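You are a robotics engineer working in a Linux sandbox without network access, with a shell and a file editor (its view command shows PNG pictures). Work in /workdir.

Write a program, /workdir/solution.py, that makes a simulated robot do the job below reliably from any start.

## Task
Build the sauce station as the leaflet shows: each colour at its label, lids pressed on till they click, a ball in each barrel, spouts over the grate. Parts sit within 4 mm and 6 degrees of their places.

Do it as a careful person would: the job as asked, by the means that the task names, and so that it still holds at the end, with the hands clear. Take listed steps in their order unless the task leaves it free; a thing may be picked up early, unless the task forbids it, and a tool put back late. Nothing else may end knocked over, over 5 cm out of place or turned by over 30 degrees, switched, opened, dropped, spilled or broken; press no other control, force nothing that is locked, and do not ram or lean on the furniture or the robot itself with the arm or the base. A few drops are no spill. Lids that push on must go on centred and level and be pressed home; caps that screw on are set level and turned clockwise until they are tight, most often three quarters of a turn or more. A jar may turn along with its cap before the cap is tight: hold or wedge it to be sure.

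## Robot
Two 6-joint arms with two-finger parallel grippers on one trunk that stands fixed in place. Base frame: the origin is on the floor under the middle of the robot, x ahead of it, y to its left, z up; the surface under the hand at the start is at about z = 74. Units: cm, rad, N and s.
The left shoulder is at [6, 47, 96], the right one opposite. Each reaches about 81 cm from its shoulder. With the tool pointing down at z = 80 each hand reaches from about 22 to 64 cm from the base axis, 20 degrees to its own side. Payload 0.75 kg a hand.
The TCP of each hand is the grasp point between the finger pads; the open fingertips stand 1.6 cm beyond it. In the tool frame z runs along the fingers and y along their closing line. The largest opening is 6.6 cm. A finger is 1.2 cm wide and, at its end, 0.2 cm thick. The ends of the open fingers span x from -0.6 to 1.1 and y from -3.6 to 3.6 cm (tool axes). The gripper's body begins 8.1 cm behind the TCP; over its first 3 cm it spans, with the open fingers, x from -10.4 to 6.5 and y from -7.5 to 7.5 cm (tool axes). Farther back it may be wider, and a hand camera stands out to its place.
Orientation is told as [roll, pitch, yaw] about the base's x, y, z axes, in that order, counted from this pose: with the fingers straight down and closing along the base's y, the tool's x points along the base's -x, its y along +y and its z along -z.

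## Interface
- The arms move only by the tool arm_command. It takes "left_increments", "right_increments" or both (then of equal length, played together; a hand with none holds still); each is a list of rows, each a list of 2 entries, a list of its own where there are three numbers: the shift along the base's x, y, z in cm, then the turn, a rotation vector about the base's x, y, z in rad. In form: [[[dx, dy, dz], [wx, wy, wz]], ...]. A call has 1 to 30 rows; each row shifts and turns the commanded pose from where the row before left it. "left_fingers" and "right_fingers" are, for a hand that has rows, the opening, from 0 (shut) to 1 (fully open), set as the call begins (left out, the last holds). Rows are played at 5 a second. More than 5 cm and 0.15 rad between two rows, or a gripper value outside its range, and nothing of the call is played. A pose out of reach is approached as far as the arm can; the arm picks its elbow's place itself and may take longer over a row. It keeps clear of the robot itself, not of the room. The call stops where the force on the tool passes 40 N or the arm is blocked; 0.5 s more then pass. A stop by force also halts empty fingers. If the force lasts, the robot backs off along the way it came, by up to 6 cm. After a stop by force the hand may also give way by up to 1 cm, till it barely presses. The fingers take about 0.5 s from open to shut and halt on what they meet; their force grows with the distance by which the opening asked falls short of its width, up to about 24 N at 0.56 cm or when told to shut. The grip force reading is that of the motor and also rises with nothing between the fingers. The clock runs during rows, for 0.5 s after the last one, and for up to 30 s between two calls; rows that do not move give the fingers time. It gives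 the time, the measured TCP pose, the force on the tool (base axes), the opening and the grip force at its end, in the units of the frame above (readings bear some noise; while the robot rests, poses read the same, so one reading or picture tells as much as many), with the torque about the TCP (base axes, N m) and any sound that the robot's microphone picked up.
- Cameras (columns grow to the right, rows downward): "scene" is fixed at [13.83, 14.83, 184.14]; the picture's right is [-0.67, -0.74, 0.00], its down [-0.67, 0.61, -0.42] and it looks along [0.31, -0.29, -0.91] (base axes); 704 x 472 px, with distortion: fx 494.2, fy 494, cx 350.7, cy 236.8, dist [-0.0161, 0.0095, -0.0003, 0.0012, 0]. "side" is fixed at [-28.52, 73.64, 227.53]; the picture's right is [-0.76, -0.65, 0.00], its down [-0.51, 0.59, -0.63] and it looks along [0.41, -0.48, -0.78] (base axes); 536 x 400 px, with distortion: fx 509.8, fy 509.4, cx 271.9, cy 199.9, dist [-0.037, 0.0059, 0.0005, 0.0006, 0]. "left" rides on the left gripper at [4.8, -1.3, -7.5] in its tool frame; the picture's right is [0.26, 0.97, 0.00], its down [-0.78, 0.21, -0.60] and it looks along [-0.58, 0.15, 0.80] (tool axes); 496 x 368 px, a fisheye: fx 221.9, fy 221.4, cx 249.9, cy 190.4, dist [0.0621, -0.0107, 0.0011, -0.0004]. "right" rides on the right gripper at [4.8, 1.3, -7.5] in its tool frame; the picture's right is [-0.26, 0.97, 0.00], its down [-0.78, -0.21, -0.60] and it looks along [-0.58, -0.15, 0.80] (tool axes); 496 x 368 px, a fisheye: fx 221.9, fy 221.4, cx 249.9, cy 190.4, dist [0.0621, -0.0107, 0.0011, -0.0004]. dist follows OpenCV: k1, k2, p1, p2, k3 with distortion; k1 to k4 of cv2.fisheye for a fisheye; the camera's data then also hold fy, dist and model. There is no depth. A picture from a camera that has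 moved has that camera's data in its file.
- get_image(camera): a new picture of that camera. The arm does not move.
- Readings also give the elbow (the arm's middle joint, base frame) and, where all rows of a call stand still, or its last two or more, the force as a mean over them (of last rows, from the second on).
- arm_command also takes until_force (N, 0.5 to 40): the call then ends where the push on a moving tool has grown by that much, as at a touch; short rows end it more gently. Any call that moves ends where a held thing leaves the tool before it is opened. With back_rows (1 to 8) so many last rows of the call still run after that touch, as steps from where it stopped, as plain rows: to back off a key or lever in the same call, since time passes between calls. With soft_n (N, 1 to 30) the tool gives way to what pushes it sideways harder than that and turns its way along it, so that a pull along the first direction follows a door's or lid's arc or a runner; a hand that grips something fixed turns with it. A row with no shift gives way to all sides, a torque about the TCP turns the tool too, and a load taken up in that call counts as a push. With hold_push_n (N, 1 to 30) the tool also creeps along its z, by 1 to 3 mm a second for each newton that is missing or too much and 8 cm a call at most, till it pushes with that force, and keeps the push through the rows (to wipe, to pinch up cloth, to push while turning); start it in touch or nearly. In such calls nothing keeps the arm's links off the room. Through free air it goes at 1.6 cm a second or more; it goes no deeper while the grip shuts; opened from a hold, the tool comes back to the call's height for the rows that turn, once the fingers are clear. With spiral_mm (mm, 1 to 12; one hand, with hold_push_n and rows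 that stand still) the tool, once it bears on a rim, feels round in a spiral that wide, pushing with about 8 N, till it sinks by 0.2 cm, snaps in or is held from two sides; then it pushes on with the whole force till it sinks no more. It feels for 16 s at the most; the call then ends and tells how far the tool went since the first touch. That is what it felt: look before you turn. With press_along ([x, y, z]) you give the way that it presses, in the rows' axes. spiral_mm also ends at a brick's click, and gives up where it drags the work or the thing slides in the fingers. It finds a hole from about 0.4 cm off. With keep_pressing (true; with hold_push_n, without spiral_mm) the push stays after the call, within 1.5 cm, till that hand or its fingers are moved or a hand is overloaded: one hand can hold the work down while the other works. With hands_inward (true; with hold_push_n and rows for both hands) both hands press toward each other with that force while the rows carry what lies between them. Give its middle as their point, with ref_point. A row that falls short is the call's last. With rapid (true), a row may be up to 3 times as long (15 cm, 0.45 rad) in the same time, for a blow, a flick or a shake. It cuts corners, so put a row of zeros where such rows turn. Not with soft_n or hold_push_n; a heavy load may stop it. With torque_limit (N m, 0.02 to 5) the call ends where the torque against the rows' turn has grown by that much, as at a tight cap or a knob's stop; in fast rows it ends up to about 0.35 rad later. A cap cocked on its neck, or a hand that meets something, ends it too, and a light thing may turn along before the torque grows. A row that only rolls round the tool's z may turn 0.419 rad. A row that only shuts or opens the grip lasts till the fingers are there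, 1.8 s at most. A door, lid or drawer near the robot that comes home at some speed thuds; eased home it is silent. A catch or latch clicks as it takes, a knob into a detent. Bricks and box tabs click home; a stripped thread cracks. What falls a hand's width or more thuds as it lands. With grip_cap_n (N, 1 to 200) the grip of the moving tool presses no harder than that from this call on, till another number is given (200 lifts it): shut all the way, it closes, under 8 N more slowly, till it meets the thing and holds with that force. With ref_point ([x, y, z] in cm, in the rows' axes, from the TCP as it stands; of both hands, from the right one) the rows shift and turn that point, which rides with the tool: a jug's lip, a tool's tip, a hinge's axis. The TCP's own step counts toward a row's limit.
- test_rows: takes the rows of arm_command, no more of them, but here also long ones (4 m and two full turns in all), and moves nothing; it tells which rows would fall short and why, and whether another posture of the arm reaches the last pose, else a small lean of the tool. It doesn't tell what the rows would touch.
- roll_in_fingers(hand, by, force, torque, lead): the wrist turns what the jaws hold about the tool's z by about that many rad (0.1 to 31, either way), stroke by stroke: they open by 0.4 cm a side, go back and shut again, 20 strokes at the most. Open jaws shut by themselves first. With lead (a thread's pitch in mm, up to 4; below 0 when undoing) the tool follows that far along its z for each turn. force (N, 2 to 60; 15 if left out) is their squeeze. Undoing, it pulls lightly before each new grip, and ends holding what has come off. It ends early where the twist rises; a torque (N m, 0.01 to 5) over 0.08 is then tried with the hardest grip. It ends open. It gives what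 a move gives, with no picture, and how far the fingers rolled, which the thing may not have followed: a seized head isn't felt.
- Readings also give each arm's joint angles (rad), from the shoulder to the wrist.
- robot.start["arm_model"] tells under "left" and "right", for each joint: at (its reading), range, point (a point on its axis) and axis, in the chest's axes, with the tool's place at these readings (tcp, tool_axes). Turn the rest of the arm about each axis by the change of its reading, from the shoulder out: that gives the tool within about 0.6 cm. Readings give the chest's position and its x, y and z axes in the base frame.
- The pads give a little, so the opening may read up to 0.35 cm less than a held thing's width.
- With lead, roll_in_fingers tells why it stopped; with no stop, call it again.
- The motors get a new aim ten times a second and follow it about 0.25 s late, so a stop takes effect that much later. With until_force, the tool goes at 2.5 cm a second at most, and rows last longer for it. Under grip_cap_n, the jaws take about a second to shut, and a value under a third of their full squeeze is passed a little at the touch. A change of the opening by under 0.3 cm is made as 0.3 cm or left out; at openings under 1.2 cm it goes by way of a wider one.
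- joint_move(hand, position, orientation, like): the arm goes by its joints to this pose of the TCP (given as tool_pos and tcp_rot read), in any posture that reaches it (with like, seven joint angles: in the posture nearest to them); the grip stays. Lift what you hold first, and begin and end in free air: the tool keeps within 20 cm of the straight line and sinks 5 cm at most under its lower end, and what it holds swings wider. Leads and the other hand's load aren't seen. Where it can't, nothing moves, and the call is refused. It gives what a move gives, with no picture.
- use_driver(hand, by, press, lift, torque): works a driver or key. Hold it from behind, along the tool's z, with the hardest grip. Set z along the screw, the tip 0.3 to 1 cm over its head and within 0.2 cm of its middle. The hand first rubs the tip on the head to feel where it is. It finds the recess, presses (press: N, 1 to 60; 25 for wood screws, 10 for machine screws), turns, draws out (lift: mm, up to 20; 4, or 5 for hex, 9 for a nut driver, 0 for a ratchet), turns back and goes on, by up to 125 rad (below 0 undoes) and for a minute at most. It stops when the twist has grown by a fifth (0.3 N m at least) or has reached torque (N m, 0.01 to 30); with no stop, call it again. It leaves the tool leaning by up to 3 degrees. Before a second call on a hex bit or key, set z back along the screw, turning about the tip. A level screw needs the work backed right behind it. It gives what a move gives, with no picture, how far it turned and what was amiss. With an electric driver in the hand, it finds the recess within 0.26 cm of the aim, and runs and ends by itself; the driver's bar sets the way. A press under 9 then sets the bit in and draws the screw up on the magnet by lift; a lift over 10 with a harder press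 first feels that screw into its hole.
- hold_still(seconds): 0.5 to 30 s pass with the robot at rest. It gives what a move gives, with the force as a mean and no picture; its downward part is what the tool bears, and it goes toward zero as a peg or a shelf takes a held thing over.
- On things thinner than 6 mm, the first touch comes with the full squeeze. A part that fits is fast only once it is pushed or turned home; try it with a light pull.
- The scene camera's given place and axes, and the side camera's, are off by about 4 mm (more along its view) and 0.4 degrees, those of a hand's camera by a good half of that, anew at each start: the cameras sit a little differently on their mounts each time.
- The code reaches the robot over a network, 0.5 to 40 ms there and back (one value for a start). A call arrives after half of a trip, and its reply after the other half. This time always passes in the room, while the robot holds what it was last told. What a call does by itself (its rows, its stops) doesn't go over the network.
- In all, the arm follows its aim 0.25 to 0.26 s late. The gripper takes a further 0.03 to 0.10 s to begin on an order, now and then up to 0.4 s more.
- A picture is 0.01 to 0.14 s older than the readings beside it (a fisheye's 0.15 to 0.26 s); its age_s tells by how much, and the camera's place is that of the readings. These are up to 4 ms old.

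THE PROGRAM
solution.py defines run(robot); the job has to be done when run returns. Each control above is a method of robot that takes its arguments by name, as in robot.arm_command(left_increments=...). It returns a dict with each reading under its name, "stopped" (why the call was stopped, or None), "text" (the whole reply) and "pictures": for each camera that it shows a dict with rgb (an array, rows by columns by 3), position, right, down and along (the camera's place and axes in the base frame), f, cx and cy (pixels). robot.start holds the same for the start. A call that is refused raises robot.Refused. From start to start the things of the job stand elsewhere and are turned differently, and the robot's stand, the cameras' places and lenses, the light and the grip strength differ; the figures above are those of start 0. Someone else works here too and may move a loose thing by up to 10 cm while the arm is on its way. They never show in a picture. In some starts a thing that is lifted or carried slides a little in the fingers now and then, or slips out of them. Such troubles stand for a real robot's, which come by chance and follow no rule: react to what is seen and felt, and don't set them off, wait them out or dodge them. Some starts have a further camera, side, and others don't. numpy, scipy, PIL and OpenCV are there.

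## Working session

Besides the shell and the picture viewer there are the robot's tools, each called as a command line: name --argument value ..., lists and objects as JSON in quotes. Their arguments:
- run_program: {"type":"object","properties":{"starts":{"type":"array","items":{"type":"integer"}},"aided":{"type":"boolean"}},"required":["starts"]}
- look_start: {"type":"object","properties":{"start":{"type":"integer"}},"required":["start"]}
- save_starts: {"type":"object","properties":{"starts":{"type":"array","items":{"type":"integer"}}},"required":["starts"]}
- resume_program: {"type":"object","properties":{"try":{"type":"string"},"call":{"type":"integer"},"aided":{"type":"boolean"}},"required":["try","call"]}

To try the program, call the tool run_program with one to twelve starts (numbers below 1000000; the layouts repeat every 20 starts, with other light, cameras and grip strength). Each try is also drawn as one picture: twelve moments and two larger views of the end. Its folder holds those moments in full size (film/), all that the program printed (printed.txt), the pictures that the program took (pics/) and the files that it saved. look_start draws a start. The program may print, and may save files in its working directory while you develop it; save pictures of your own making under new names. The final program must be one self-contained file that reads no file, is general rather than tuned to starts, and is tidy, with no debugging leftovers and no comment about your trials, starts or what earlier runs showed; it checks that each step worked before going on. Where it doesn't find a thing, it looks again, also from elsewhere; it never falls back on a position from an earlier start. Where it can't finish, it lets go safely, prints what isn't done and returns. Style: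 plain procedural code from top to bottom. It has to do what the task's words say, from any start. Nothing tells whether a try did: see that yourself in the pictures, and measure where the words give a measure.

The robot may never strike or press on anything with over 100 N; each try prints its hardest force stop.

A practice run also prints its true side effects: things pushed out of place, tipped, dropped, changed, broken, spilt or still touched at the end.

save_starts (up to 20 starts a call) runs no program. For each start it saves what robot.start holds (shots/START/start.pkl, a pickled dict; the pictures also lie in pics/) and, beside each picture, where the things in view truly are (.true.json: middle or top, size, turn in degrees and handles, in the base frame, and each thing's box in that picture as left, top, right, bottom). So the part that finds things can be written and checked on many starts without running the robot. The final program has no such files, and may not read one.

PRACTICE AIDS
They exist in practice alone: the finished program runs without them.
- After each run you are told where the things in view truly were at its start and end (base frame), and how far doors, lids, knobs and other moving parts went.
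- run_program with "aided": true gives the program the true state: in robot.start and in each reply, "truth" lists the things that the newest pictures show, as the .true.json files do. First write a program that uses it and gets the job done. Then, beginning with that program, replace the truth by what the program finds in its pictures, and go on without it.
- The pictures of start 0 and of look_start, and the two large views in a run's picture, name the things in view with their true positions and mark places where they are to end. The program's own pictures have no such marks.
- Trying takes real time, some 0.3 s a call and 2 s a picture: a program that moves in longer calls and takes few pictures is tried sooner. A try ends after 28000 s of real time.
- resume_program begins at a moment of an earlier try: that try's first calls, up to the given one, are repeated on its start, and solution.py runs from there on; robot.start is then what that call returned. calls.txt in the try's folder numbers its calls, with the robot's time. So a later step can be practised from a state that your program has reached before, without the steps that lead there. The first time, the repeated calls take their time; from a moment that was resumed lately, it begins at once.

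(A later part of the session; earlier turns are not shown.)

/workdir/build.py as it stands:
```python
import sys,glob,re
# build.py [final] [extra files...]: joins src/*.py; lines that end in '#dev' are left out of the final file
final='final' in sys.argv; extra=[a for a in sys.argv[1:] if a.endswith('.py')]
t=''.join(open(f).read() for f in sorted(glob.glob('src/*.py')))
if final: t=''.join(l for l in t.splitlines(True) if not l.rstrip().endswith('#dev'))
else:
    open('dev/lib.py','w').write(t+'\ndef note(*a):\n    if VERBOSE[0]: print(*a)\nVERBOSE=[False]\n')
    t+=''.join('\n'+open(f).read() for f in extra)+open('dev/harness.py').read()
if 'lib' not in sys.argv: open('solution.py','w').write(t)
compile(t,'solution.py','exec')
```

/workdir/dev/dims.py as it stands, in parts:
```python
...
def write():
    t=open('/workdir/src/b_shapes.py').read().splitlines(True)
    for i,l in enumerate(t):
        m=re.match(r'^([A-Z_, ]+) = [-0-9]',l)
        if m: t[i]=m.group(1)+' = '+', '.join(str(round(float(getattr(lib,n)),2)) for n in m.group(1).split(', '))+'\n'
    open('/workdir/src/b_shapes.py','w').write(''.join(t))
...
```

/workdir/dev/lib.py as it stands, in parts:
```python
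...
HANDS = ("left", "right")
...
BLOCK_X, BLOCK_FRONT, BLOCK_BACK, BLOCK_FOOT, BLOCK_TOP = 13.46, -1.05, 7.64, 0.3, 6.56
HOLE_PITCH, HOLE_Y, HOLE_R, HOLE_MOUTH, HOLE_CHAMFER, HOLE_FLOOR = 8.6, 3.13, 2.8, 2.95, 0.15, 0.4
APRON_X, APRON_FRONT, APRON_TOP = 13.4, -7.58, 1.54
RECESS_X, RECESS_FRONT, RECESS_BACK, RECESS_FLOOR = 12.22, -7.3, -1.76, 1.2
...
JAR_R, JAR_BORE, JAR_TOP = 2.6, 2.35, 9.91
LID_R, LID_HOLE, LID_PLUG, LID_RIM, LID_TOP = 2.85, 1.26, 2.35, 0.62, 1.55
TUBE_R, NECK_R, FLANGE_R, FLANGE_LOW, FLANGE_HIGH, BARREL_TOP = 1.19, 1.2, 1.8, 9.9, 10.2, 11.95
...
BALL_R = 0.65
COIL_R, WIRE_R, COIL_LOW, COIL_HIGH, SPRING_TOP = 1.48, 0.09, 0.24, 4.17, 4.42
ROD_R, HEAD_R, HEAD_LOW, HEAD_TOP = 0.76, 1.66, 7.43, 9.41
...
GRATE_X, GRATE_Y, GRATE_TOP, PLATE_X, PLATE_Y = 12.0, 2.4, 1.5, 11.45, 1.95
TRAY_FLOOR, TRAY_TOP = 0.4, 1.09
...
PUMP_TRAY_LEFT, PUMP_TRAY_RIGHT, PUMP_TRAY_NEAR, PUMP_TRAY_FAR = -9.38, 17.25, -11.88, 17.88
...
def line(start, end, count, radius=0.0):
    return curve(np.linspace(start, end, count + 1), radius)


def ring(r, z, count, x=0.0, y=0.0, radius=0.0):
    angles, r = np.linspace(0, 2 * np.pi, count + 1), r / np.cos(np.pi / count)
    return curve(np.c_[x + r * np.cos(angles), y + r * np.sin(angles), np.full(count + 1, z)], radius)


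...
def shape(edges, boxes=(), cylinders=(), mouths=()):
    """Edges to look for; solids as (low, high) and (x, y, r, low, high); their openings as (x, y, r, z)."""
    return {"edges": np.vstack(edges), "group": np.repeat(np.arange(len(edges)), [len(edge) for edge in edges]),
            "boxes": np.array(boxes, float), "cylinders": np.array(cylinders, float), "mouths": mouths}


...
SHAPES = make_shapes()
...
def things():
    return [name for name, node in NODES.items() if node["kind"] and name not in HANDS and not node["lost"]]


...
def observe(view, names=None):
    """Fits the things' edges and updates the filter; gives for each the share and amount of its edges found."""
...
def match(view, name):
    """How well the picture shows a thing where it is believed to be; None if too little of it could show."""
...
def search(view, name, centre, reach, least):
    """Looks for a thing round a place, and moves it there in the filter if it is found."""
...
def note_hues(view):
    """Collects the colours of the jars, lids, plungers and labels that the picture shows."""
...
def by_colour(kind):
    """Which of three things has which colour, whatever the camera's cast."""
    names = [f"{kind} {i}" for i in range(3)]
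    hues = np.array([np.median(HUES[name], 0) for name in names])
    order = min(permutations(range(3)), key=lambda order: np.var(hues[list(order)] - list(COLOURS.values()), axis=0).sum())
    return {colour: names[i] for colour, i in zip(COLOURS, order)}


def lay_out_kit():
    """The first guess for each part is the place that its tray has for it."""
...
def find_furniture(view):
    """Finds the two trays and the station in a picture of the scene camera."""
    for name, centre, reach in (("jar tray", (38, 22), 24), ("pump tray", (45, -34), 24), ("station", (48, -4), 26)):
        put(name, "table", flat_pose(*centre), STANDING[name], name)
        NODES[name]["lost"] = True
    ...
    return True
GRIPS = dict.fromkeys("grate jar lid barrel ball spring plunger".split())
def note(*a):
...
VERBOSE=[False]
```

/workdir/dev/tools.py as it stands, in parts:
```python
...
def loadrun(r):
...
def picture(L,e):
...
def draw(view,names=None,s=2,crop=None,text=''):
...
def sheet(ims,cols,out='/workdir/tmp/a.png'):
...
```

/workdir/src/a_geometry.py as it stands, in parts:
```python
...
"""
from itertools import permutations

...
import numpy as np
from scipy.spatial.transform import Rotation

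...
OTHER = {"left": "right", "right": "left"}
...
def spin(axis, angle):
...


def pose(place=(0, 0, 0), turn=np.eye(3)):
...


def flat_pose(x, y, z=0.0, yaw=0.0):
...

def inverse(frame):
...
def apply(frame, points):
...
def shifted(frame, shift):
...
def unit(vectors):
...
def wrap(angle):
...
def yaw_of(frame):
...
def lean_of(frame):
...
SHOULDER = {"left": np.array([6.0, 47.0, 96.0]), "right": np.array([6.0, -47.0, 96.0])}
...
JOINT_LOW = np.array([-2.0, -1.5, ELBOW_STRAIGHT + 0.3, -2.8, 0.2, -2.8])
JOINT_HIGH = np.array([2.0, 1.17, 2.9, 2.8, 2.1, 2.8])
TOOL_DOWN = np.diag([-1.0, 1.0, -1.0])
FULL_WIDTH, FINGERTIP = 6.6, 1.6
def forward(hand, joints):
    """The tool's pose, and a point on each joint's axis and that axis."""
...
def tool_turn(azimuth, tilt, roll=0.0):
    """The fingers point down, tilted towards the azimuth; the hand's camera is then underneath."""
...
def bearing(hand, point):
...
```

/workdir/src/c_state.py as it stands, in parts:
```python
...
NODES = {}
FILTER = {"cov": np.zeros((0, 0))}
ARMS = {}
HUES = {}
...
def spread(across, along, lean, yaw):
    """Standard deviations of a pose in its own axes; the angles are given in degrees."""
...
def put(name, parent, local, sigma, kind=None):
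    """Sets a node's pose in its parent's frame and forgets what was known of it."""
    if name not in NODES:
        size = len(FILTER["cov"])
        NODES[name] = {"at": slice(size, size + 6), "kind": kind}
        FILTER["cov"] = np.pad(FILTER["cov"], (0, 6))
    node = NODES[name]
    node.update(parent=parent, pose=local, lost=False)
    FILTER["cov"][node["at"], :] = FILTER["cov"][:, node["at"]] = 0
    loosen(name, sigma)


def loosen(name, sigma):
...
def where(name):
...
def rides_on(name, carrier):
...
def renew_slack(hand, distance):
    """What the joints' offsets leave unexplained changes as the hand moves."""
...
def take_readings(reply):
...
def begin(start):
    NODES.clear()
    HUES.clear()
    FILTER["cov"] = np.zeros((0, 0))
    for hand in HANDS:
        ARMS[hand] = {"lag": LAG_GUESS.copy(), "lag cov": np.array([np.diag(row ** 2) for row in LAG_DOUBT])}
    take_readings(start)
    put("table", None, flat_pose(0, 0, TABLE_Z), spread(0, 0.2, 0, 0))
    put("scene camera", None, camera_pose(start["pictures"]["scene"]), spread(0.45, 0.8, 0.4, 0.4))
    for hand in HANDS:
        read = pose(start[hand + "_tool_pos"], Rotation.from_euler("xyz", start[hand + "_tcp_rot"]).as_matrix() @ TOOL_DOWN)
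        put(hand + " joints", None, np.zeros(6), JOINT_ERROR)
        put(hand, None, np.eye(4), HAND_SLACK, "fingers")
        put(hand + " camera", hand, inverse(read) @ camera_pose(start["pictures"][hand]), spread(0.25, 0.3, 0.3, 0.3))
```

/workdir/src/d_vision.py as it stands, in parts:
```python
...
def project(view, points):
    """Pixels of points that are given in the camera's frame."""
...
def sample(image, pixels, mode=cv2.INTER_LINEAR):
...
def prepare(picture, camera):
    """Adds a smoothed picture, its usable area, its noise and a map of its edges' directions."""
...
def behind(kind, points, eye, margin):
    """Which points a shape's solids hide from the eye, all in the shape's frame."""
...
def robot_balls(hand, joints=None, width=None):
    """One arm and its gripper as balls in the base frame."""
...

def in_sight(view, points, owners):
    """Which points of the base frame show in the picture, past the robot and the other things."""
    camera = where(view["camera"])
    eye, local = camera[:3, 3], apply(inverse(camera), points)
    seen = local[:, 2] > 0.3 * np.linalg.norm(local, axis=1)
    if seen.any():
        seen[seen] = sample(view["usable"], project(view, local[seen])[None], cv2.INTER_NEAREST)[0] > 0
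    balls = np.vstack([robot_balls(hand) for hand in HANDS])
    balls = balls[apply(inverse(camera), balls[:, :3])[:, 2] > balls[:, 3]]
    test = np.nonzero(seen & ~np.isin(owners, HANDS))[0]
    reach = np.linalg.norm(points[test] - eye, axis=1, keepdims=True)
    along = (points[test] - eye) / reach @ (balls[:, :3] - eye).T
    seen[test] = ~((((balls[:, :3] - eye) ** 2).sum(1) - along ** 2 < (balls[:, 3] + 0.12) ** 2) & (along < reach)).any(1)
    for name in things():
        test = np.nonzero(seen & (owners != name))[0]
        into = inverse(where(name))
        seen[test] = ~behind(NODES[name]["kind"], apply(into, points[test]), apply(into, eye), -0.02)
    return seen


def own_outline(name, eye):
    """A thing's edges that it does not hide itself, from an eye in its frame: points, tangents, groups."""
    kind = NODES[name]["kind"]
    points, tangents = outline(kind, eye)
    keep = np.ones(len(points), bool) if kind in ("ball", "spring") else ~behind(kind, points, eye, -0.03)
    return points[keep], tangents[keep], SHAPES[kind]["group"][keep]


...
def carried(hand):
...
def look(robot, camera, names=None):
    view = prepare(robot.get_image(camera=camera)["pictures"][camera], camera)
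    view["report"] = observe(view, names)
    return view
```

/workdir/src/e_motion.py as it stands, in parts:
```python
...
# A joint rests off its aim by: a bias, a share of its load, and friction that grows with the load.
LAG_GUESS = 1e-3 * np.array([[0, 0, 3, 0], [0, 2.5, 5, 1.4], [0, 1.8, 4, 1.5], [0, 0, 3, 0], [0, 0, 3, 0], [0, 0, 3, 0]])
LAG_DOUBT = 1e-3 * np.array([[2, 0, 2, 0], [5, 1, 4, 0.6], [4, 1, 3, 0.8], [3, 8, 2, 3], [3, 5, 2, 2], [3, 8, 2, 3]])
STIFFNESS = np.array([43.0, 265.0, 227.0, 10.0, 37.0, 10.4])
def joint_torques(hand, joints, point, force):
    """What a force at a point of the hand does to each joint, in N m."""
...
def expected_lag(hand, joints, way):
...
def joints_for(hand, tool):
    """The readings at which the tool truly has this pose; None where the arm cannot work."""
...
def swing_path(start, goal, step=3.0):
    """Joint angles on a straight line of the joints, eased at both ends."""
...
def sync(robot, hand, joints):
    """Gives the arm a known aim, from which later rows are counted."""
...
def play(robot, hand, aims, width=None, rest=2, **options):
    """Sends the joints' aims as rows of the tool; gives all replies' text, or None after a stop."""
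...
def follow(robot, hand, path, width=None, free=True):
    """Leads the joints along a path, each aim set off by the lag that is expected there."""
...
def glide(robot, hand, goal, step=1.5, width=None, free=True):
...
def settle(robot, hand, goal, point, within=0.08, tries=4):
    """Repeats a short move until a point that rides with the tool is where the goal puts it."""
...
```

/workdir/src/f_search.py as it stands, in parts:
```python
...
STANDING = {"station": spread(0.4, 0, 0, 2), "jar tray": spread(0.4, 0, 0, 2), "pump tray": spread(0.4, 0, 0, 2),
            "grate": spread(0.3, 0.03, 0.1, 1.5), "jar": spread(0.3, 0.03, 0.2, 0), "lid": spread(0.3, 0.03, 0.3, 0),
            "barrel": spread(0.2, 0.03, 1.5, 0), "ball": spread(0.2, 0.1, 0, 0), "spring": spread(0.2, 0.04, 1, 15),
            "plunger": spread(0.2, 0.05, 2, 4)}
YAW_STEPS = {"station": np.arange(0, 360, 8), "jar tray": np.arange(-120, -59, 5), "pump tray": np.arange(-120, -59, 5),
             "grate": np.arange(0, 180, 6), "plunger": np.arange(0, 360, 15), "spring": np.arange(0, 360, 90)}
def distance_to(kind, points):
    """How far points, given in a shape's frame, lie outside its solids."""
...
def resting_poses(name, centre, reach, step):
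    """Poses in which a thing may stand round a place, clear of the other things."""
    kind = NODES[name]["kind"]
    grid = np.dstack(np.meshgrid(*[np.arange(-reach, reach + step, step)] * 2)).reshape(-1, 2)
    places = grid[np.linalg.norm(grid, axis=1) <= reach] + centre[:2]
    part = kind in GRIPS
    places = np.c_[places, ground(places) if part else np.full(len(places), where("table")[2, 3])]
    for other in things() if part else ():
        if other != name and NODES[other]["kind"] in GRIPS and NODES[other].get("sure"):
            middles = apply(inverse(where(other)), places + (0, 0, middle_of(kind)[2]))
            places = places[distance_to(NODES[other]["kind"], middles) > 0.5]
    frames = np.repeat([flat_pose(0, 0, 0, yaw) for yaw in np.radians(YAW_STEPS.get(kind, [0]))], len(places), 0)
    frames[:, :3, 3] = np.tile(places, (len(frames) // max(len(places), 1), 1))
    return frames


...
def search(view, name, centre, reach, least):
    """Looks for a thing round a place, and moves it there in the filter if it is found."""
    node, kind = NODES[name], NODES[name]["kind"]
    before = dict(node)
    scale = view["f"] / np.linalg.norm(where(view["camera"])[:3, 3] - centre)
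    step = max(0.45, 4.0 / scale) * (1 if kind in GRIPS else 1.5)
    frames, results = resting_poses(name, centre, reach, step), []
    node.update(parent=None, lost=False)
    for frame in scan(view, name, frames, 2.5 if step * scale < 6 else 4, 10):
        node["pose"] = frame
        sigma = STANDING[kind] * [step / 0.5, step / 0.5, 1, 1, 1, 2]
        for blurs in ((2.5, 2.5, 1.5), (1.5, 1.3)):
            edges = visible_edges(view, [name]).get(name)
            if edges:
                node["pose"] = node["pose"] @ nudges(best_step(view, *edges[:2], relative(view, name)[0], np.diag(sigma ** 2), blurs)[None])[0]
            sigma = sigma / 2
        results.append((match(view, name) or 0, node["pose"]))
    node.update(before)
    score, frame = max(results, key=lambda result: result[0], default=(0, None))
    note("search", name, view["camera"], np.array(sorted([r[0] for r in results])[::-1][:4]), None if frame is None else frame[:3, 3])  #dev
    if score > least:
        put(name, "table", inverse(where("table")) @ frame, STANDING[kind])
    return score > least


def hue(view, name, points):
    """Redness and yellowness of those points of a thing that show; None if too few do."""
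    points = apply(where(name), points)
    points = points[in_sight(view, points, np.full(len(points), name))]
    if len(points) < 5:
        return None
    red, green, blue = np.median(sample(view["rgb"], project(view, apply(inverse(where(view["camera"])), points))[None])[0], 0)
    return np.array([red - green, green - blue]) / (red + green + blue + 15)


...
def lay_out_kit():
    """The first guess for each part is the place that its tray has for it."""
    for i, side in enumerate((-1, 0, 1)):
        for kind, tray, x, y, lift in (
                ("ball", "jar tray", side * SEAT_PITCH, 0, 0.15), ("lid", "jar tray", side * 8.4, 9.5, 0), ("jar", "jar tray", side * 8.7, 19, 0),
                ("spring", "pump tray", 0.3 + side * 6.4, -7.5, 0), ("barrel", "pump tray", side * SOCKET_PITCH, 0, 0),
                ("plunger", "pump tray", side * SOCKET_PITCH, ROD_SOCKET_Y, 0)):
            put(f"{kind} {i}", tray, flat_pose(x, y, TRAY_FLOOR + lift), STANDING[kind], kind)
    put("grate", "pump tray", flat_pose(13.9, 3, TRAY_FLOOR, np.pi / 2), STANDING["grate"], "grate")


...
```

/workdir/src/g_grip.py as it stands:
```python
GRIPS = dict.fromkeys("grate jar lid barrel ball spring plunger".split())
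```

```bash
cd /workdir && df -h . | tail -1 && sed -i 's/spread(0.45, 0.8, 0.4, 0.4))/spread(0.55, 1.0, 0.5, 0.5))/' src/c_state.py && python build.py lib && cat > tmp/t1.py <<'E'
from tools import *
def terr(T,n):
    k=NODES[n]['kind']; c=[t['centre'] for t in T if k in t['name']]
    if not c: return -1
    return np.linalg.norm(np.array(c)[:,:2]-where(n)[:2,3],axis=1).min()
for r in sys.argv[1:]:
    L=loadrun(r); begin(L['start']); k=0; print('==',r)
    for e in L['log']:
        if e['name']!='get_image':
            old={h:ARMS[h]['joints'] for h in HANDS}; take_readings(e['reply'])
            for h in HANDS:
                d=40*np.linalg.norm(ARMS[h]['joints']-old[h])
                if d>.05: renew_slack(h,d)
            continue
        v=picture(L,e)
        if k==0:
            T=e['reply']['truth']; find_furniture(v); observe(v); lay_out_kit()
        v['report']=observe(v); note_hues(v)
        if k in(0,1,2,6,7):
            kinds=('jar','lid','ball') if k in(1,2) else ('barrel','spring','plunger','grate') if k else GRIPS
            print(v['camera'][:5],' '.join(kd+':'+','.join('--' if (m:=match(v,n)) is None else f'{m*100:.0f}' for n in things() if NODES[n]['kind']==kd) for kd in kinds))
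        k+=1
    print('err',' '.join(kd+':'+','.join(f'{terr(T,n):.1f}' for n in things() if NODES[n]['kind']==kd) for kd in('jar','ball','barrel','spring')))
    for kd in('jar','lid','plunger','label'):
        try: print(kd,[(c[0],np.median(HUES[n],0).round(2).tolist(),n[-1]) for c,n in by_colour(kd).items()])
        except KeyError as x: print(kd,'missing',x)
E
time ./py tmp/t1.py 38 29 23
```

```text
/dev/vda        252G  2.2G   80G   3% /
== 38
scene grate:88 jar:65,61,71 lid:-6,-2,23 barrel:66,60,60 ball:1,0,-0 spring:23,21,28 plunger:71,58,49
left  jar:77,75,74 lid:-2,-1,76 ball:70,68,66
left  jar:72,75,76 lid:-0,0,58 ball:65,71,69
right barrel:--,79,79 spring:57,72,100 plunger:66,66,62 grate:74
right barrel:--,68,57 spring:52,53,49 plunger:--,64,48 grate:69
err jar:0.5,0.5,0.6 ball:0.3,0.3,0.3 barrel:0.7,0.7,0.7 spring:0.6,0.6,0.7
jar [('b', [0.13, 0.1], '2'), ('y', [0.15, 0.23], '0'), ('r', [0.36, 0.03], '1')]
lid missing 'lid 0'
plunger [('b', [0.21, 0.1], '2'), ('y', [0.13, 0.28], '0'), ('r', [0.51, 0.0], '1')]
label [('b', [0.16, 0.09], '0'), ('y', [0.14, 0.19], '1'), ('r', [0.25, 0.07], '2')]
== 29
scene grate:71 jar:69,66,57 lid:19,-1,16 barrel:81,79,9 ball:-1,-2,-3 spring:66,41,38 plunger:76,73,60
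left  jar:66,72,72 lid:87,2,79 ball:76,70,65
left  jar:73,75,75 lid:80,2,57 ball:61,69,71
right barrel:--,72,34 spring:63,72,74 plunger:55,63,61 grate:68
right barrel:--,67,24 spring:52,47,42 plunger:--,56,49 grate:58
err jar:0.4,0.3,0.2 ball:0.5,0.5,0.5 barrel:0.3,0.2,2.7 spring:0.2,0.2,0.4
jar [('b', [0.12, 0.09], '2'), ('y', [0.13, 0.24], '0'), ('r', [0.32, 0.01], '1')]
lid missing 'lid 1'
plunger [('b', [0.18, 0.1], '2'), ('y', [0.1, 0.26], '0'), ('r', [0.47, -0.0], '1')]
label [('b', [0.08, 0.07], '0'), ('y', [0.12, 0.23], '1'), ('r', [0.37, 0.01], '2')]
== 23
scene grate:75 jar:84,71,66 lid:90,85,84 barrel:81,72,70 ball:51,56,53 spring:44,47,38 plunger:68,66,63
left  jar:79,82,83 lid:88,86,77 ball:72,72,70
left  jar:82,84,74 lid:79,71,63 ball:75,73,80
right barrel:--,68,66 spring:45,61,92 plunger:61,65,60 grate:68
right barrel:--,61,49 spring:44,39,33 plunger:--,68,46 grate:51
err jar:0.9,0.9,0.9 ball:0.7,0.7,0.6 barrel:0.6,0.6,0.5 spring:0.5,0.5,0.4
jar [('b', [0.13, 0.11], '2'), ('y', [0.14, 0.23], '0'), ('r', [0.35, 0.05], '1')]
lid [('b', [0.15, 0.08], '1'), ('y', [0.07, 0.23], '2'), ('r', [0.39, 0.0], '0')]
plunger [('b', [0.19, 0.11], '2'), ('y', [0.1, 0.28], '0'), ('r', [0.47, -0.0], '1')]
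label missing 'label 0'
real	0m22.195s
user	0m32.470s
sys	0m0.196s
```

```bash
cd /workdir && cat > tmp/t2.py <<'E'
from tools import *
ims=[]
for r in sys.argv[1:]:
    L=loadrun(r); begin(L['start']); k=0
    for e in L['log']:
        if e['name']!='get_image':
            old={h:ARMS[h]['joints'] for h in HANDS}; take_readings(e['reply'])
            for h in HANDS:
                d=40*np.linalg.norm(ARMS[h]['joints']-old[h])
                if d>.05: renew_slack(h,d)
            continue
        v=picture(L,e)
        if k==0: find_furniture(v); observe(v); lay_out_kit()
        v['report']=observe(v)
        if k in(1,2):
            lib.VERBOSE[0]=True
            for n in things():
                if NODES[n]['kind'] in('jar','lid','ball') and (m:=match(v,n)) is not None and m<.4:
                    t=time.time(); search(v,n,where(n)[:3,3],12,.45); print(time.time()-t,(inverse(where('jar tray'))@where(n))[:3,3])
            observe(v); lib.VERBOSE[0]=False
            ims.append(draw(v,s=3,crop=(where('lid 1')[:3,3],330)))
        if k==2: break
        k+=1
sheet(ims,2)
E
./py tmp/t2.py 38 29
```

```text
search lid 0 left camera [0.78 0.78 0.75 0.75] [38.13 31.73 74.37]
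0.3800337314605713 [-10.21   7.79   0.39]
search lid 1 left camera [0.77 0.77 0.77 0.76] [38.12 31.71 74.37]
0.34117770195007324 [-10.19   7.78   0.38]
search lid 1 left camera [0.87 0.87 0.87 0.87] [42.07 23.71 74.38]
0.34915781021118164 [-8.68  8.86  0.39]
```

View /workdir/tmp/a.png

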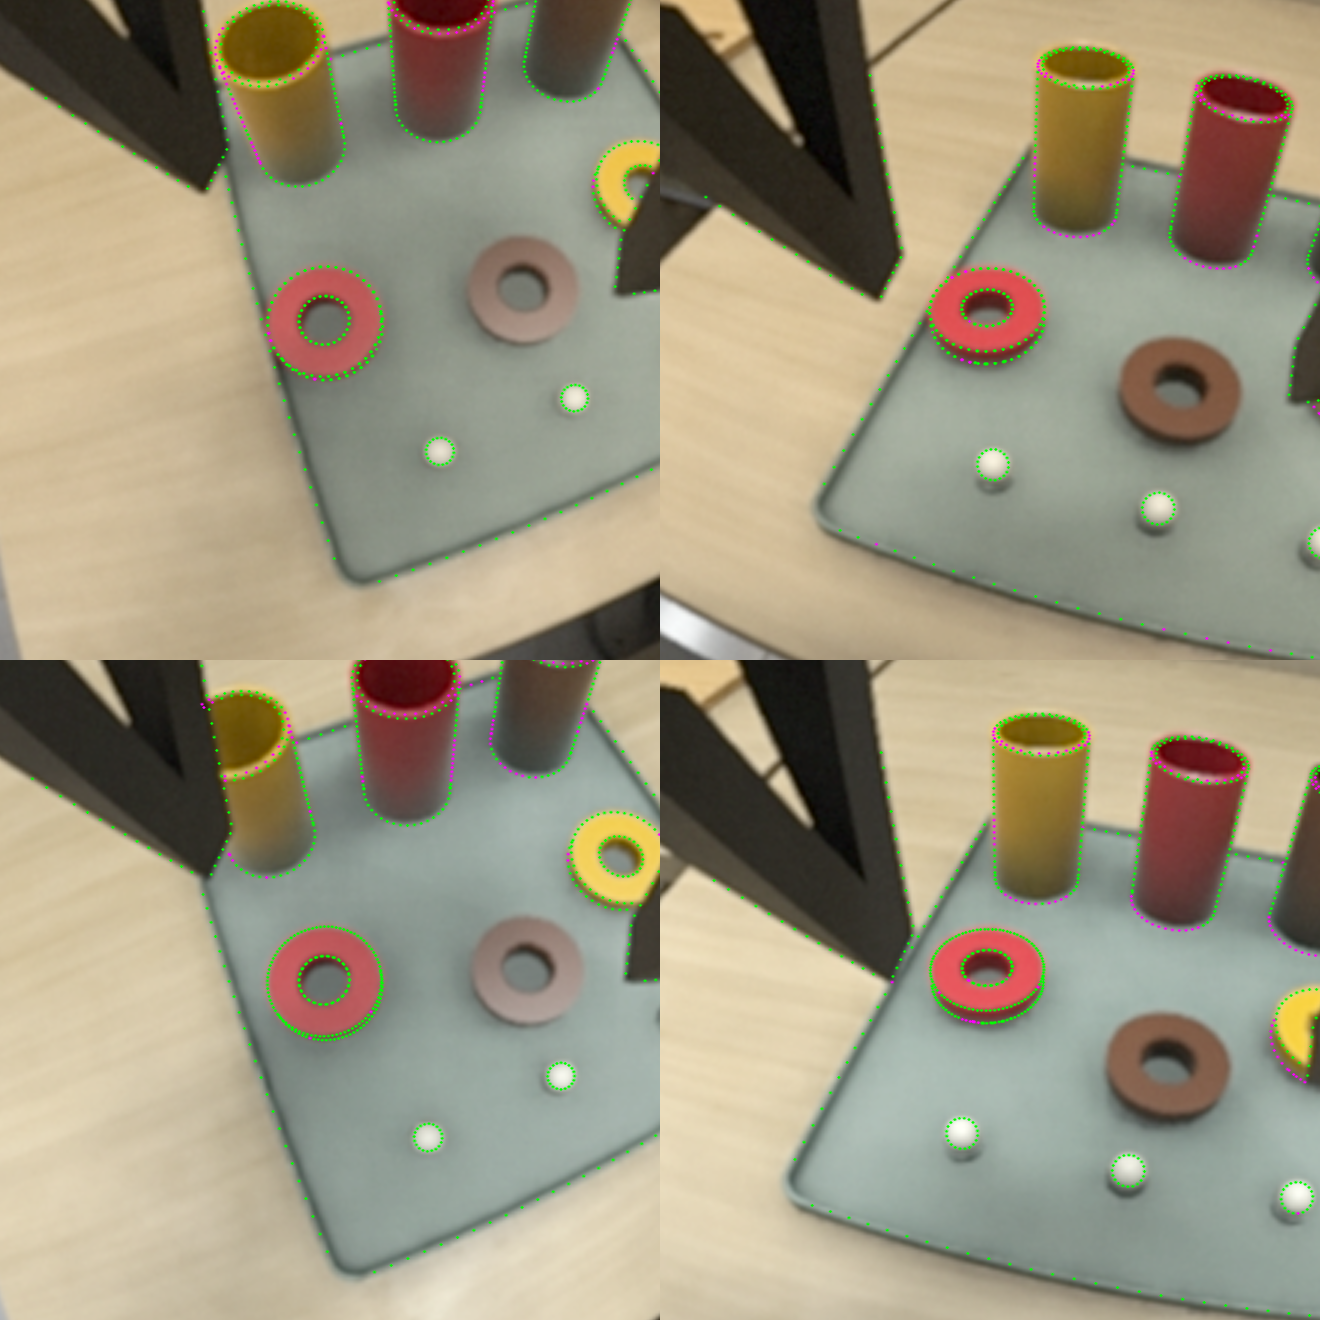

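```bash
cd /workdir && rm src/g_grip.py && python - <<'E'
import re
def sub(f,a,b):
    t=open(f).read(); assert a in t,(f,a); open(f,'w').write(t.replace(a,b))
sub('src/c_state.py','node.update(parent=parent, pose=local, lost=False)','node.update(parent=parent, pose=local, lost=False, sure=False)')
t=open('src/d_vision.py').read()
a=t.index('def in_sight'); b=t.index('def own_outline')
t=t[:a]+'''def unblocked(eye, points, owners, balls):
    """Which points of the base frame neither these balls nor the other things hide from an eye."""
    reach = np.linalg.norm(points - eye, axis=1, keepdims=True)
    along = (points - eye) / reach @ (balls[:, :3] - eye).T
    hit = (((balls[:, :3] - eye) ** 2).sum(1) - along ** 2 < (balls[:, 3] + 0.12) ** 2) & (along < reach) & (along > 0)
    seen = ~hit.any(1) | np.isin(owners, HANDS)
    for name in things():
        test = np.nonzero(seen & (owners != name))[0]
        into = inverse(where(name))
        seen[test] = ~behind(NODES[name]["kind"], apply(into, points[test]), apply(into, eye), -0.02)
    return seen


def in_sight(view, points, owners):
    """Which points of the base frame show in the picture."""
    camera = where(view["camera"])
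    local = apply(inverse(camera), points)
    seen = local[:, 2] > 0.3 * np.linalg.norm(local, axis=1)
    if seen.any():
        seen[seen] = sample(view["usable"], project(view, local[seen])[None], cv2.INTER_NEAREST)[0] > 0
    balls = np.vstack([robot_balls(hand) for hand in HANDS])
    balls = balls[apply(inverse(camera), balls[:, :3])[:, 2] > balls[:, 3]]
    seen[seen] = unblocked(camera[:3, 3], points[seen], owners[seen], balls)
    return seen


'''+t[b:]
t=t.replace('''    view["report"] = observe(view, names)
    return view''','''    view["report"] = observe(view, names)
    note_hues(view)
    return view''')
open('src/d_vision.py','w').write(t)
sub('src/f_search.py','NODES[other].get("sure")','NODES[other]["sure"]')
sub('src/f_search.py','''        put(name, "table", inverse(where("table")) @ frame, STANDING[kind])
''','''        put(name, "table", inverse(where("table")) @ frame, STANDING[kind])
        node["sure"] = True
''')
sub('src/f_search.py','key=lambda result: result[0], default','key=lambda result: result[0] - 0.01 * np.linalg.norm(result[1][:3, 3] - centre), default')
sub('src/f_search.py','def hue(view','''def is_loose(name):
    """Whether a thing is a part that is neither held nor built in."""
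    return NODES[name]["kind"] in GRIPS and not any(rides_on(name, carrier) for carrier in HANDS + ("station",))


def review(view):
    """Checks the loose parts that a near picture should show, and looks round for those that it does not."""
    eye, missing = where(view["camera"])[:3, 3], []
    for name in filter(is_loose, things()):
        score = match(view, name) if np.linalg.norm(where(name)[:3, 3] - eye) < 45 else None
        if score is not None:
            NODES[name]["sure"] = score > LEAST_MATCH[NODES[name]["kind"]]
            if not NODES[name]["sure"]:
                note("missing", name, score)  #dev
                missing.append(name)
    found = [name for name in missing if search(view, name, where(name)[:3, 3], 12, LEAST_MATCH[NODES[name]["kind"]] + 0.08)]
    if found:
        view["report"].update(observe(view, found))
        note_hues(view)
    return found


def hue(view''')
sub('src/f_search.py','YAW_STEPS =','''LEAST_MATCH = {"grate": 0.38, "jar": 0.42, "lid": 0.42, "barrel": 0.4, "ball": 0.42, "spring": 0.25, "plunger": 0.36}
YAW_STEPS =''')
sub('src/f_search.py','("lid", "jar tray", side * 8.4, 9.5, 0)','("lid", "jar tray", side * 8.7, 8.8, 0)')
sub('src/e_motion.py','[[0, 0, 3, 0], [0, 2.5, 5, 1.4], [0, 1.8, 4, 1.5], [0, 0, 3, 0], [0, 0, 3, 0], [0, 0, 3, 0]]','[[0, 0, 2.3, 0], [3, 2.8, 7, 1.7], [1, 1.3, 3, 1.2], [0, 0, 2.3, 0], [0, 2, 2.5, 0], [0, 0, 2.3, 0]]')
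E
cat > src/g_plan.py <<'E'


# ---------------------------------------------------------------- planning

# Where a part is held: the height on the part, the depth along the fingers, and the part's width there.
GRIPS = {"grate": (1.3, 1.0, 2 * GRATE_Y), "jar": (8.4, 0.3, 2 * JAR_R), "lid": (1.2, 0.9, 2 * LID_R),
         "barrel": (11.4, 0.9, 2 * NECK_R), "ball": (BALL_R, 1.2, 2 * BALL_R),
         "spring": (3.6, 0.6, 2 * (COIL_R + WIRE_R)), "plunger": (8.5, 0.7, 2 * HEAD_R)}
FINGER_MIDDLE = 0.3
TILTS, AROUND = np.radians(np.arange(15, 56, 5)), np.radians(np.arange(0, 360, 10))
# The leaflet behind the pump tray and the wall beside it, in that tray's frame.
SHAPES["surroundings"] = shape([line((0, 0, 0), (0, 0, 1), 1)], [((-25, PUMP_TRAY_FAR + 3, 0), (25, 50, 30)),
                                                                ((PUMP_TRAY_RIGHT + 10, -15, 0), (60, 50, 99))])


def true_pose(hand, joints):
    return forward(hand, joints + NODES[hand + " joints"]["pose"])[0] @ NODES[hand]["pose"]


def loaded_balls(hand, postures, width=None):
    """For each posture the arm, the gripper and what it carries, as balls."""
    balls = np.array([robot_balls(hand, joints, width) for joints in postures])
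    for name in carried(hand):
        edges = SHAPES[NODES[name]["kind"]]["edges"][::4]
        load = [np.c_[apply(true_pose(hand, joints) @ NODES[name]["pose"], edges[:, :3]), edges[:, 6]] for joints in postures]
        balls = np.concatenate([balls, load], 1)
    return balls


def clearances(hand, postures, width=None, partner=None, loaded=True):
    """For each obstacle, how near each posture comes to it; partner holds the other arm's postures."""
    balls = loaded_balls(hand, postures, width) if loaded else np.array([robot_balls(hand, joints, width) for joints in postures])
    middles, sizes = balls[..., :3], balls[..., 3]
    gaps = {"table": (middles[..., 2] - sizes).min(1) - where("table")[2, 3] - TRAY_FLOOR}
    solids = [(name, NODES[name]["kind"], name) for name in things() if not rides_on(name, hand) and not rides_on(name, OTHER[hand])]
    for name, kind, frame in solids + [("surroundings", "surroundings", "pump tray")]:
        gaps[name] = (distance_to(kind, apply(inverse(where(frame)), middles)) - sizes).min(1)
    others = loaded_balls(OTHER[hand], partner or [ARMS[OTHER[hand]]["joints"]]).reshape(-1, 4)
    gaps[OTHER[hand]] = np.array([(cdist(row[:, :3], others[:, :3]) - row[:, 3:] - others[:, 3]).min() for row in balls]) - 2
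    return gaps


def least(gaps):
    return np.min(list(gaps.values()), 0)


def strain(joints):
    """A cost that grows as the arm nears the ends of its range."""
    room = np.minimum(joints - JOINT_LOW, JOINT_HIGH - joints)
    return 2 * (np.maximum(1 - room / (0.3, 0.2, 0.35, 0.5, 0.35, 0.5), 0) ** 2).sum() + 0.25 * joints[3] ** 2


def raised(hand, joints, height):
    """The posture with the tool higher, and drawn in where the arm would not reach."""
    tool = true_pose(hand, joints)
    inward = unit((SHOULDER[hand] - tool[:3, 3]) * (1, 1, 0))
    for back in range(0, 26, 2):
        higher = joints_for(hand, shifted(tool, back * inward + (0, 0, height)))
        if higher is not None:
            return higher
    return joints


def route(hand, goal, width):
    """A path of the joints to a posture: up, across and down, as low as leaves room all the way."""
    start, best = ARMS[hand]["joints"], (-np.inf, None)
    ends = least(clearances(hand, [start, goal], width))
    for up, down in sorted(product((0, 4, 8, 13, 20), repeat=2), key=sum):
        first, last = raised(hand, start, up) if up else start, raised(hand, goal, down) if down else goal
        legs = [swing_path(start, first, 2.2) if up else [], swing_path(first, last), swing_path(last, goal, 2.2) if down else []]
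        path = sum(legs, [])
        places = np.array([forward(hand, joints)[0][:3, 3] for joints in path])
        aside = [np.linalg.norm((places - forward(hand, end)[0][:3, 3])[:, :2], axis=1) for end in (start, goal)]
        wanted = np.minimum(np.minimum(ends[0] + 0.3 * aside[0], ends[1] + 0.3 * aside[1]), 3) - 0.25
        spare = (least(clearances(hand, path, width)) - wanted).min()
        if spare > best[0]:
            best = (spare, path)
        if spare > 0:
            break
    if best[0] < 0: note("tight route", hand, best[0], ends)  #dev
    return best[1]


def travel(robot, hand, goal, width=None):
    widest = None if width is None else max(width, ARMS[hand]["width"])
    return follow(robot, hand, route(hand, goal, widest), width)


def home(hand):
    return joints_for(hand, pose(SHOULDER[hand] + (24, 3 * np.sign(SHOULDER[hand][1]), 10), tool_turn(0, 0.1)))


def grip_on(kind, tilt, azimuth):
    """The tool's pose in a part's frame."""
    height, depth, _ = GRIPS[kind]
    turn = tool_turn(azimuth, tilt)
    return pose((0, 0, height) - turn @ (FINGER_MIDDLE, 0, depth), turn)


def opening(kind, room):
    return min(GRIPS[kind][2] + 2 * room, FULL_WIDTH)


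def posture_costs(hand, tools, width, lifts):
    """How awkward each tool pose is, with the way up from it; infinite where it cannot be had."""
    costs, postures, owners = np.full(len(tools), np.inf), [], []
    for index, tool in enumerate(tools):
        aside = wrap(yaw_of(tool @ pose(turn=TOOL_DOWN)) - bearing(hand, tool[:3, 3]))
        column = [joints_for(hand, shifted(tool, (0, 0, lift))) for lift in lifts] if abs(aside) < 1.6 else [None]
        if all(joints is not None for joints in column):
            costs[index] = max(map(strain, column)) + 0.6 * aside ** 2
            postures, owners = postures + column[:2], owners + [index] * 2
    if postures:
        gaps = clearances(hand, postures, width, [home(OTHER[hand])], loaded=False)
        crowding = sum(3 * np.maximum(1.4 - gap, 0) ** 2 * (0.3 if name == "table" else 1) for name, gap in gaps.items())
        np.add.at(costs, owners, np.where(least(gaps) < 0.02, np.inf, crowding) * np.tile((1, 0.3), len(owners) // 2))
    return costs


def plan_grip(hand, name, goal, rise):
    """The grip, in the part's frame, that suits both the part's place and its goal; with its cost."""
    kind = NODES[name]["kind"]
    around = np.radians([0, 180]) if kind == "grate" else AROUND
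    grips = [grip_on(kind, tilt, azimuth) for tilt in TILTS for azimuth in around]
    here = where(name)
    picks = posture_costs(hand, [here @ grip for grip in grips], opening(kind, 0.9), (0, 2.5, 5)).reshape(len(TILTS), -1)
    places = posture_costs(hand, [goal @ grip for grip in grips], opening(kind, 0.5), (0, 2.5, rise)).reshape(len(TILTS), -1)
    costs = picks + (places if kind == "plunger" else places.min(1, keepdims=True)) + 2 * (TILTS[:, None] - 0.45) ** 2
    return grips[costs.argmin()], costs.min()


def eye_pose(hand, target, azimuth, down, distance):
    """The tool pose from which the hand's camera looks at a point from below the fingertips."""
    turn, ray = tool_turn(azimuth, 1.08 - down), spin(2, azimuth) @ (np.cos(down), 0, -np.sin(down))
    return pose(target - distance * ray - turn @ NODES[hand + " camera"]["pose"][:3, 3], turn)


def viewpoint(hand, points, down, distance, azimuth=None, partner=None):
    """The posture that best shows these points, from about so steeply, so far and in this direction."""
    target, options = points.mean(0), []
    azimuth = bearing(hand, target) if azimuth is None else azimuth
    for aside, steeper, farther in product(np.radians(np.arange(-60, 61, 15)), (-0.17, 0, 0.17, 0.35), (0, 4, 8, 14, 22)):
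        way = bearing(hand, target) + aside
        tool = eye_pose(hand, target, way, down + steeper, distance + farther)
        joints = joints_for(hand, tool)
        if joints is not None:
            options.append((strain(joints) + 1.5 * wrap(way - azimuth) ** 2 + 8 * steeper ** 2 + 0.15 * farther, joints, tool))
    options = sorted(options, key=lambda option: option[0])[:70]
    if not options:
        return None
    gaps = least(clearances(hand, [joints for _, joints, _ in options], FULL_WIDTH, (partner or []) + [ARMS[OTHER[hand]]["joints"]]))
    screen, best = robot_balls(OTHER[hand], partner[0] if partner else None), (np.inf, None)
    for (cost, joints, tool), gap in zip(options, gaps):
        cost += 0.5 * max(3 - gap, 0) ** 2
        if gap > 1.2 and cost < best[0]:
            cost += 6 * (~unblocked(apply(tool, NODES[hand + " camera"]["pose"][:3, 3]), points, np.full(len(points), ""), screen)).mean()
            best = min(best, (cost, joints), key=lambda pair: pair[0])
    return best[1]
E
cat > src/i_job.py <<'E'


# ---------------------------------------------------------------- building

STEPS = (("grate", "right"), ("jar", "left"), ("lid", "left"), ("barrel", "right"),
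         ("ball", "left"), ("spring", "right"), ("plunger", "right"))
# What a part goes into, the height of that thing's mouth, and how far the part's foot sinks below it.
SEATS = {"grate": ("station", APRON_TOP, APRON_TOP - RECESS_FLOOR), "jar": ("station", BLOCK_TOP, BLOCK_TOP - HOLE_FLOOR),
         "lid": ("jar", JAR_TOP, LID_RIM), "barrel": ("lid", LID_TOP, FLANGE_LOW), "ball": ("barrel", BARREL_TOP, -0.25),
         "spring": ("barrel", BARREL_TOP, BARREL_TOP - FLANGE_HIGH),
         "plunger": ("barrel", BARREL_TOP, BARREL_TOP - FLANGE_HIGH - SPRING_TOP + HEAD_LOW)}
GRATE_ROLL = 0.33
BUILT = {}


def seat(kind, hole):
    """The thing that a part goes into, and the middle of its mouth in that thing's frame."""
    base, height, _ = SEATS[kind]
    if base != "station":
        return BUILT[base, hole], np.array([0, 0, height])
    return base, np.array([(hole - 1) * HOLE_PITCH, HOLE_Y if kind == "jar" else (RECESS_FRONT + RECESS_BACK) / 2, height])


def over_seat(kind, hole, gap, turn=0.0):
    """A part's pose with its foot so far above the mouth; the grate is rolled away from the block."""
    base, mouth = seat(kind, hole)
    frame = flat_pose(*(apply(where(base), mouth) + (0, 0, gap)), yaw_of(where("station")))
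    if kind == "grate":
        frame = frame @ pose((0, -GRATE_Y, 0), spin(0, GRATE_ROLL)) @ pose((0, GRATE_Y, 0))
    return frame @ flat_pose(0, 0, 0, turn)


def hover_gap(kind):
    return 4.2 if kind == "plunger" else 2.0


def show(robot, hand, points, down, distance, azimuth=None, partner=None):
    """Takes a picture of these points from a good place; None if there is none."""
    joints = viewpoint(hand, points, down, distance, azimuth, partner)
    if joints is None:
        note("no viewpoint", hand)  #dev
        return None
    travel(robot, hand, joints, FULL_WIDTH)
    return look(robot, hand)


def grip(robot, hand, kind):
    """Shuts the fingers; tells whether they hold something as wide as the part."""
    play(robot, hand, [], 0, rest=6)
    note("grip", kind, ARMS[hand]["width"])  #dev
    return -0.6 < ARMS[hand]["width"] - GRIPS[kind][2] < 0.4


def fetch(robot, hand, name, hole):
    """Takes a part from where it stands and lifts it clear."""
    kind = NODES[name]["kind"]
    sink, height = SEATS[kind][2], GRIPS[kind][0]
    hold, cost = plan_grip(hand, name, over_seat(kind, hole, -sink), sink + hover_gap(kind))
    note("plan", name, cost, np.degrees(np.pi - lean_of(hold)))  #dev
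    if not np.isfinite(cost):
        return False
    above = SHAPES[kind]["edges"][:, 2].max() - height + 2.2
    travel(robot, hand, raised(hand, joints_for(hand, where(name) @ hold), above + 3), FULL_WIDTH)
    for lift in (above, None):
        view = look(robot, hand)
        note("before", name, match(view, name))  #dev
        if name in review(view) or not NODES[name]["sure"]:
            return False
        if lift:
            glide(robot, hand, shifted(where(name) @ hold, (0, 0, lift)), width=opening(kind, 1.2))
    goal = where(name) @ hold
    settle(robot, hand, shifted(goal, (0, 0, above)), (0, 0, 0), 0.15, 1)
    glide(robot, hand, goal, 0.9, opening(kind, 0.9))
    settle(robot, hand, goal, (0, 0, 0), 0.1, 3)
    note("at grip", (inverse(goal) @ where(hand))[:3, 3])  #dev
    if not grip(robot, hand, kind):
        glide(robot, hand, shifted(where(hand), (0, 0, above)), width=opening(kind, 0.9))
        return False
    held = inverse(where(hand)) @ where(name)
    put(name, hand, shifted(held, (0, -apply(held, (0, 0, height))[1], 0)), spread(0.15, 0.12, 0, 0), None)
    swing(name, 1.5)
    glide(robot, hand, shifted(where(hand), (0, 0, 4.5)), 0.9)
    travel(robot, hand, raised(hand, ARMS[hand]["joints"], 3))
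    note("lifted", name, match(look(robot, hand), name), ARMS[hand]["width"])  #dev
    return True


def swing(name, degrees):
    """Allows for a turn of a held part about the place where it is held."""
    node = NODES[name]
    turns = np.eye(3)[:3 if node["kind"] in ("grate", "spring", "plunger") else 0 if node["kind"] == "ball" else 2]
    steps = np.c_[np.cross((0, 0, GRIPS[node["kind"]][0]), turns), turns] * np.radians(degrees)
    FILTER["cov"][node["at"], node["at"]] += steps.T @ steps


def tool_for(name, frame):
    return frame @ inverse(NODES[name]["pose"])


def offset(name, hole):
    """Where a part's foot is from the middle of its mouth."""
    return where(name)[:3, 3] - over_seat(NODES[name]["kind"], hole, 0)[:3, 3]


def press(robot, hand, point, force):
    """Pushes down with about this force, and lets go of the push; gives what was heard."""
    joints = ARMS[hand]["joints"]
    torque = joint_torques(hand, joints, point, (0, 0, -force))
    rest = joints - expected_lag(hand, joints, np.sign(torque))
    text = play(robot, hand, [rest + part * torque / STIFFNESS for part in np.linspace(0.1, 1, 10)], rest=3) or ""
    note("press", force, ARMS[hand]["force"], (forward(hand, ARMS[hand]["joints"])[0] - forward(hand, joints)[0])[:3, 3], text[-200:])  #dev
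    play(robot, hand, [rest + part * torque / STIFFNESS for part in (0.6, 0.3, 0)])
    return text


def place(robot, hand, name, hole):
    """Carries a held part to its seat, lines it up under both cameras, lowers it and lets go."""
    kind, watcher = NODES[name]["kind"], OTHER[hand]
    sink, top = SEATS[kind][2], hover_gap(kind)
    turns = [0.0] if kind == "plunger" else [0.0, np.pi] if kind == "grate" else AROUND
    costs = posture_costs(hand, [tool_for(name, over_seat(kind, hole, -sink, turn)) for turn in turns], opening(kind, 0.5), (0, 2.5, sink + top))
    turn = turns[costs.argmin()]
    postures = [joints_for(hand, tool_for(name, over_seat(kind, hole, gap, turn))) for gap in (0.5, top, -sink)]
    note("place", name, hole, costs.min())  #dev
    mouth = over_seat(kind, hole, 0.5)
    sights = apply(mouth, np.r_[ring(GRIPS[kind][2] / 2, 0, 10)[:, :3], ring(0.8, 1.5, 6)[:, :3]])
    show(robot, watcher, sights, 0.55, 17, None, postures + [raised(hand, postures[2], 6)])
    travel(robot, hand, joints_for(hand, tool_for(name, over_seat(kind, hole, top, turn))))
    loosen(name, spread(0.08, 0.08, 0, 0))
    swing(name, 2)
    for gap in (top, 0.5, 0.5, 0.5, 0.5):
        scores = [match(look(robot, camera), name) for camera in (hand, watcher)]
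        miss = offset(name, hole)
        note("align", gap, miss, np.degrees(lean_of(where(name))), scores)  #dev
        if gap < top and np.hypot(*miss[:2]) < 0.08 and miss[2] < 1:
            break
        if np.hypot(*miss[:2]) > 0.5:
            glide(robot, hand, tool_for(name, over_seat(kind, hole, gap, turn)), 0.8)
        settle(robot, hand, tool_for(name, over_seat(kind, hole, 0.5, turn)), NODES[name]["pose"][:3, 3], 0.07, 3)
    if sink > 2:
        glide(robot, hand, tool_for(name, over_seat(kind, hole, -1.2, turn)), 0.4, free=False)
        note("entered", offset(name, hole), match(look(robot, watcher), name), offset(name, hole))  #dev
    glide(robot, hand, tool_for(name, over_seat(kind, hole, -sink - (kind != "ball") * 0.3, turn)), 0.8 if sink > 2 else 0.3, free=False)
    note("lowered", offset(name, hole) + (0, 0, sink), match(look(robot, watcher), name), offset(name, hole) + (0, 0, sink))  #dev
    if kind == "lid":
        press(robot, hand, where(name)[:3, 3], 28)
        note("pressed", offset(name, hole) + (0, 0, sink), match(look(robot, watcher), name), offset(name, hole) + (0, 0, sink))  #dev
    note("release", play(robot, hand, [], opening(kind, 0.5), rest=4)[-150:])  #dev
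    base, point = seat(kind, hole)
    put(name, base, inverse(where(base)) @ flat_pose(*apply(where(base), point - (0, 0, sink)), yaw_of(where(name))), spread(0.12, 0.2, 1, 0))
    if kind in ("grate", "spring", "plunger"):
        loosen(name, spread(0, 0, 0, 4))
    NODES[name]["lost"] = kind == "ball"
    glide(robot, hand, shifted(where(hand), (0, 0, 4)), 1.0)
    travel(robot, hand, raised(hand, ARMS[hand]["joints"], 3), FULL_WIDTH)
    if kind != "ball":
        note("placed", name, [match(look(robot, camera), name) for camera in (hand, watcher)], NODES[name]["pose"][:3, 3] - point + (0, 0, sink), np.degrees(lean_of(where(name))))  #dev
    BUILT[kind, hole] = name
    return True


def survey(robot):
    """Finds the trays, the station and the parts."""
    for hand in HANDS:
        sync(robot, hand, ARMS[hand]["joints"])
        follow(robot, hand, swing_path(ARMS[hand]["joints"], home(hand)), FULL_WIDTH)
    view = prepare(robot.get_image(camera="scene")["pictures"]["scene"], "scene")
    if not find_furniture(view):
        return False
    observe(view)
    lay_out_kit()
    for hand, tray, middle in (("left", "jar tray", (0, 10, 3)), ("right", "pump tray", (3, 3, 5))):
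        target = apply(where(tray), [middle])
        for down, aside in ((1.1, 0), (0.8, 0.5 if hand == "left" else -0.5)):
            review(show(robot, hand, target, down, 32, bearing(hand, target[0]) + aside))
    return True


def run(robot):
    begin(robot.start)
    BUILT.clear()
    survey(robot)
    show(robot, "right", apply(where("station"), [(x, BLOCK_FRONT - 0.2, 5) for x in (-9, 0, 9)]), 0.6, 26, yaw_of(where("station")) + np.pi / 2)
    labels = {int(label[-1]): colour for colour, label in by_colour("label").items()}
    note(labels)  #dev
    for kind, hand in STEPS:
        holes = sorted(range(3), key=lambda hole: -np.linalg.norm(over_seat("jar", hole, 0)[:3, 3] - SHOULDER[hand]))
        for hole in [1] if kind == "grate" else holes:
            for _ in range(3):
                if kind in ("jar", "lid", "plunger"):
                    name = by_colour(kind)[labels[hole]]
                else:
                    name = min((name for name in things() if NODES[name]["kind"] == kind and is_loose(name)),
                               key=lambda name: plan_grip(hand, name, over_seat(kind, hole, 0), 3)[1])
                if fetch(robot, hand, name, hole) and place(robot, hand, name, hole):
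                    break
            else:
                print("Not done:", kind)
                return
    for hand in HANDS:
        travel(robot, hand, home(hand), FULL_WIDTH)
E
sed -i 's/from itertools import permutations/from itertools import permutations, product/; s/^from scipy.spatial.transform import Rotation/from scipy.spatial.distance import cdist\nfrom scipy.spatial.transform import Rotation/' src/a_geometry.py
sed -i 's/    note("release", play(robot, hand, \[\], opening(kind, 0.5), rest=4)\[-150:\])  #dev/    play(robot, hand, [], opening(kind, 0.5), rest=4)/' src/i_job.py
python build.py && python - <<'E'
import pickle
L=pickle.load(open('/workdir/runs/008_start38/log.pkl','rb'))
e=L['log'][3]; print(e['reply'].keys()); print(e['reply']['text'])
E
```

```text
dict_keys(['stopped', 'text', 'time', 'left_tool_pos', 'left_tcp_rot', 'left_force', 'left_mean force', 'left_moment', 'left_gripper_width', 'left_finger_force', 'left_joint angles', 'left_elbow', 'right_tool_pos', 'right_tcp_rot', 'right_force', 'right_mean force', 'right_moment', 'right_gripper_width', 'right_finger_force', 'right_joint angles', 'right_elbow', "left joints allow a turn about the tool's z of", 'chest position', 'chest axes', 'truth'])
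time: 13.3
left_tool_pos: [30.0, 49.97, 105.76]
left_tcp_rot: [-0.004, -0.086, 0.002]
left_force: [7.1, -0.5, 3.9]
left_mean force: [6.82, 0.24, 3.71]
left_moment: [-0.03, 0.17, 0.03]
left_gripper_width: 6.6
left_finger_force: 0.1
left_joint angles: [-0.136, -0.443, 0.0, 2.014, 0.016, 1.487, -0.136]
left_elbow: [-1.4, 46.01, 125.69]
right_tool_pos: [30.8, -42.02, 108.38]
right_tcp_rot: [-0.003, 0.005, 0.001]
right_force: [-1.2, 0.3, -1.6]
right_mean force: [-1.59, -0.52, -1.13]
right_moment: [0.0, -0.12, 0.01]
right_gripper_width: 6.6
right_finger_force: 0.0
right_joint angles: [0.201, -0.344, 0.0, 1.845, -0.003, 1.648, 0.197]
right_elbow: [1.6, -47.89, 126.29]
left joints allow a turn about the tool's z of: [2.793, -3.142]
chest position: [-0.02, -0.01, 96.0]
chest axes: [[1.0, 0.0, 0.0], [0.0, 1.0, 0.0], [0.0, 0.0, 1.0]]
```

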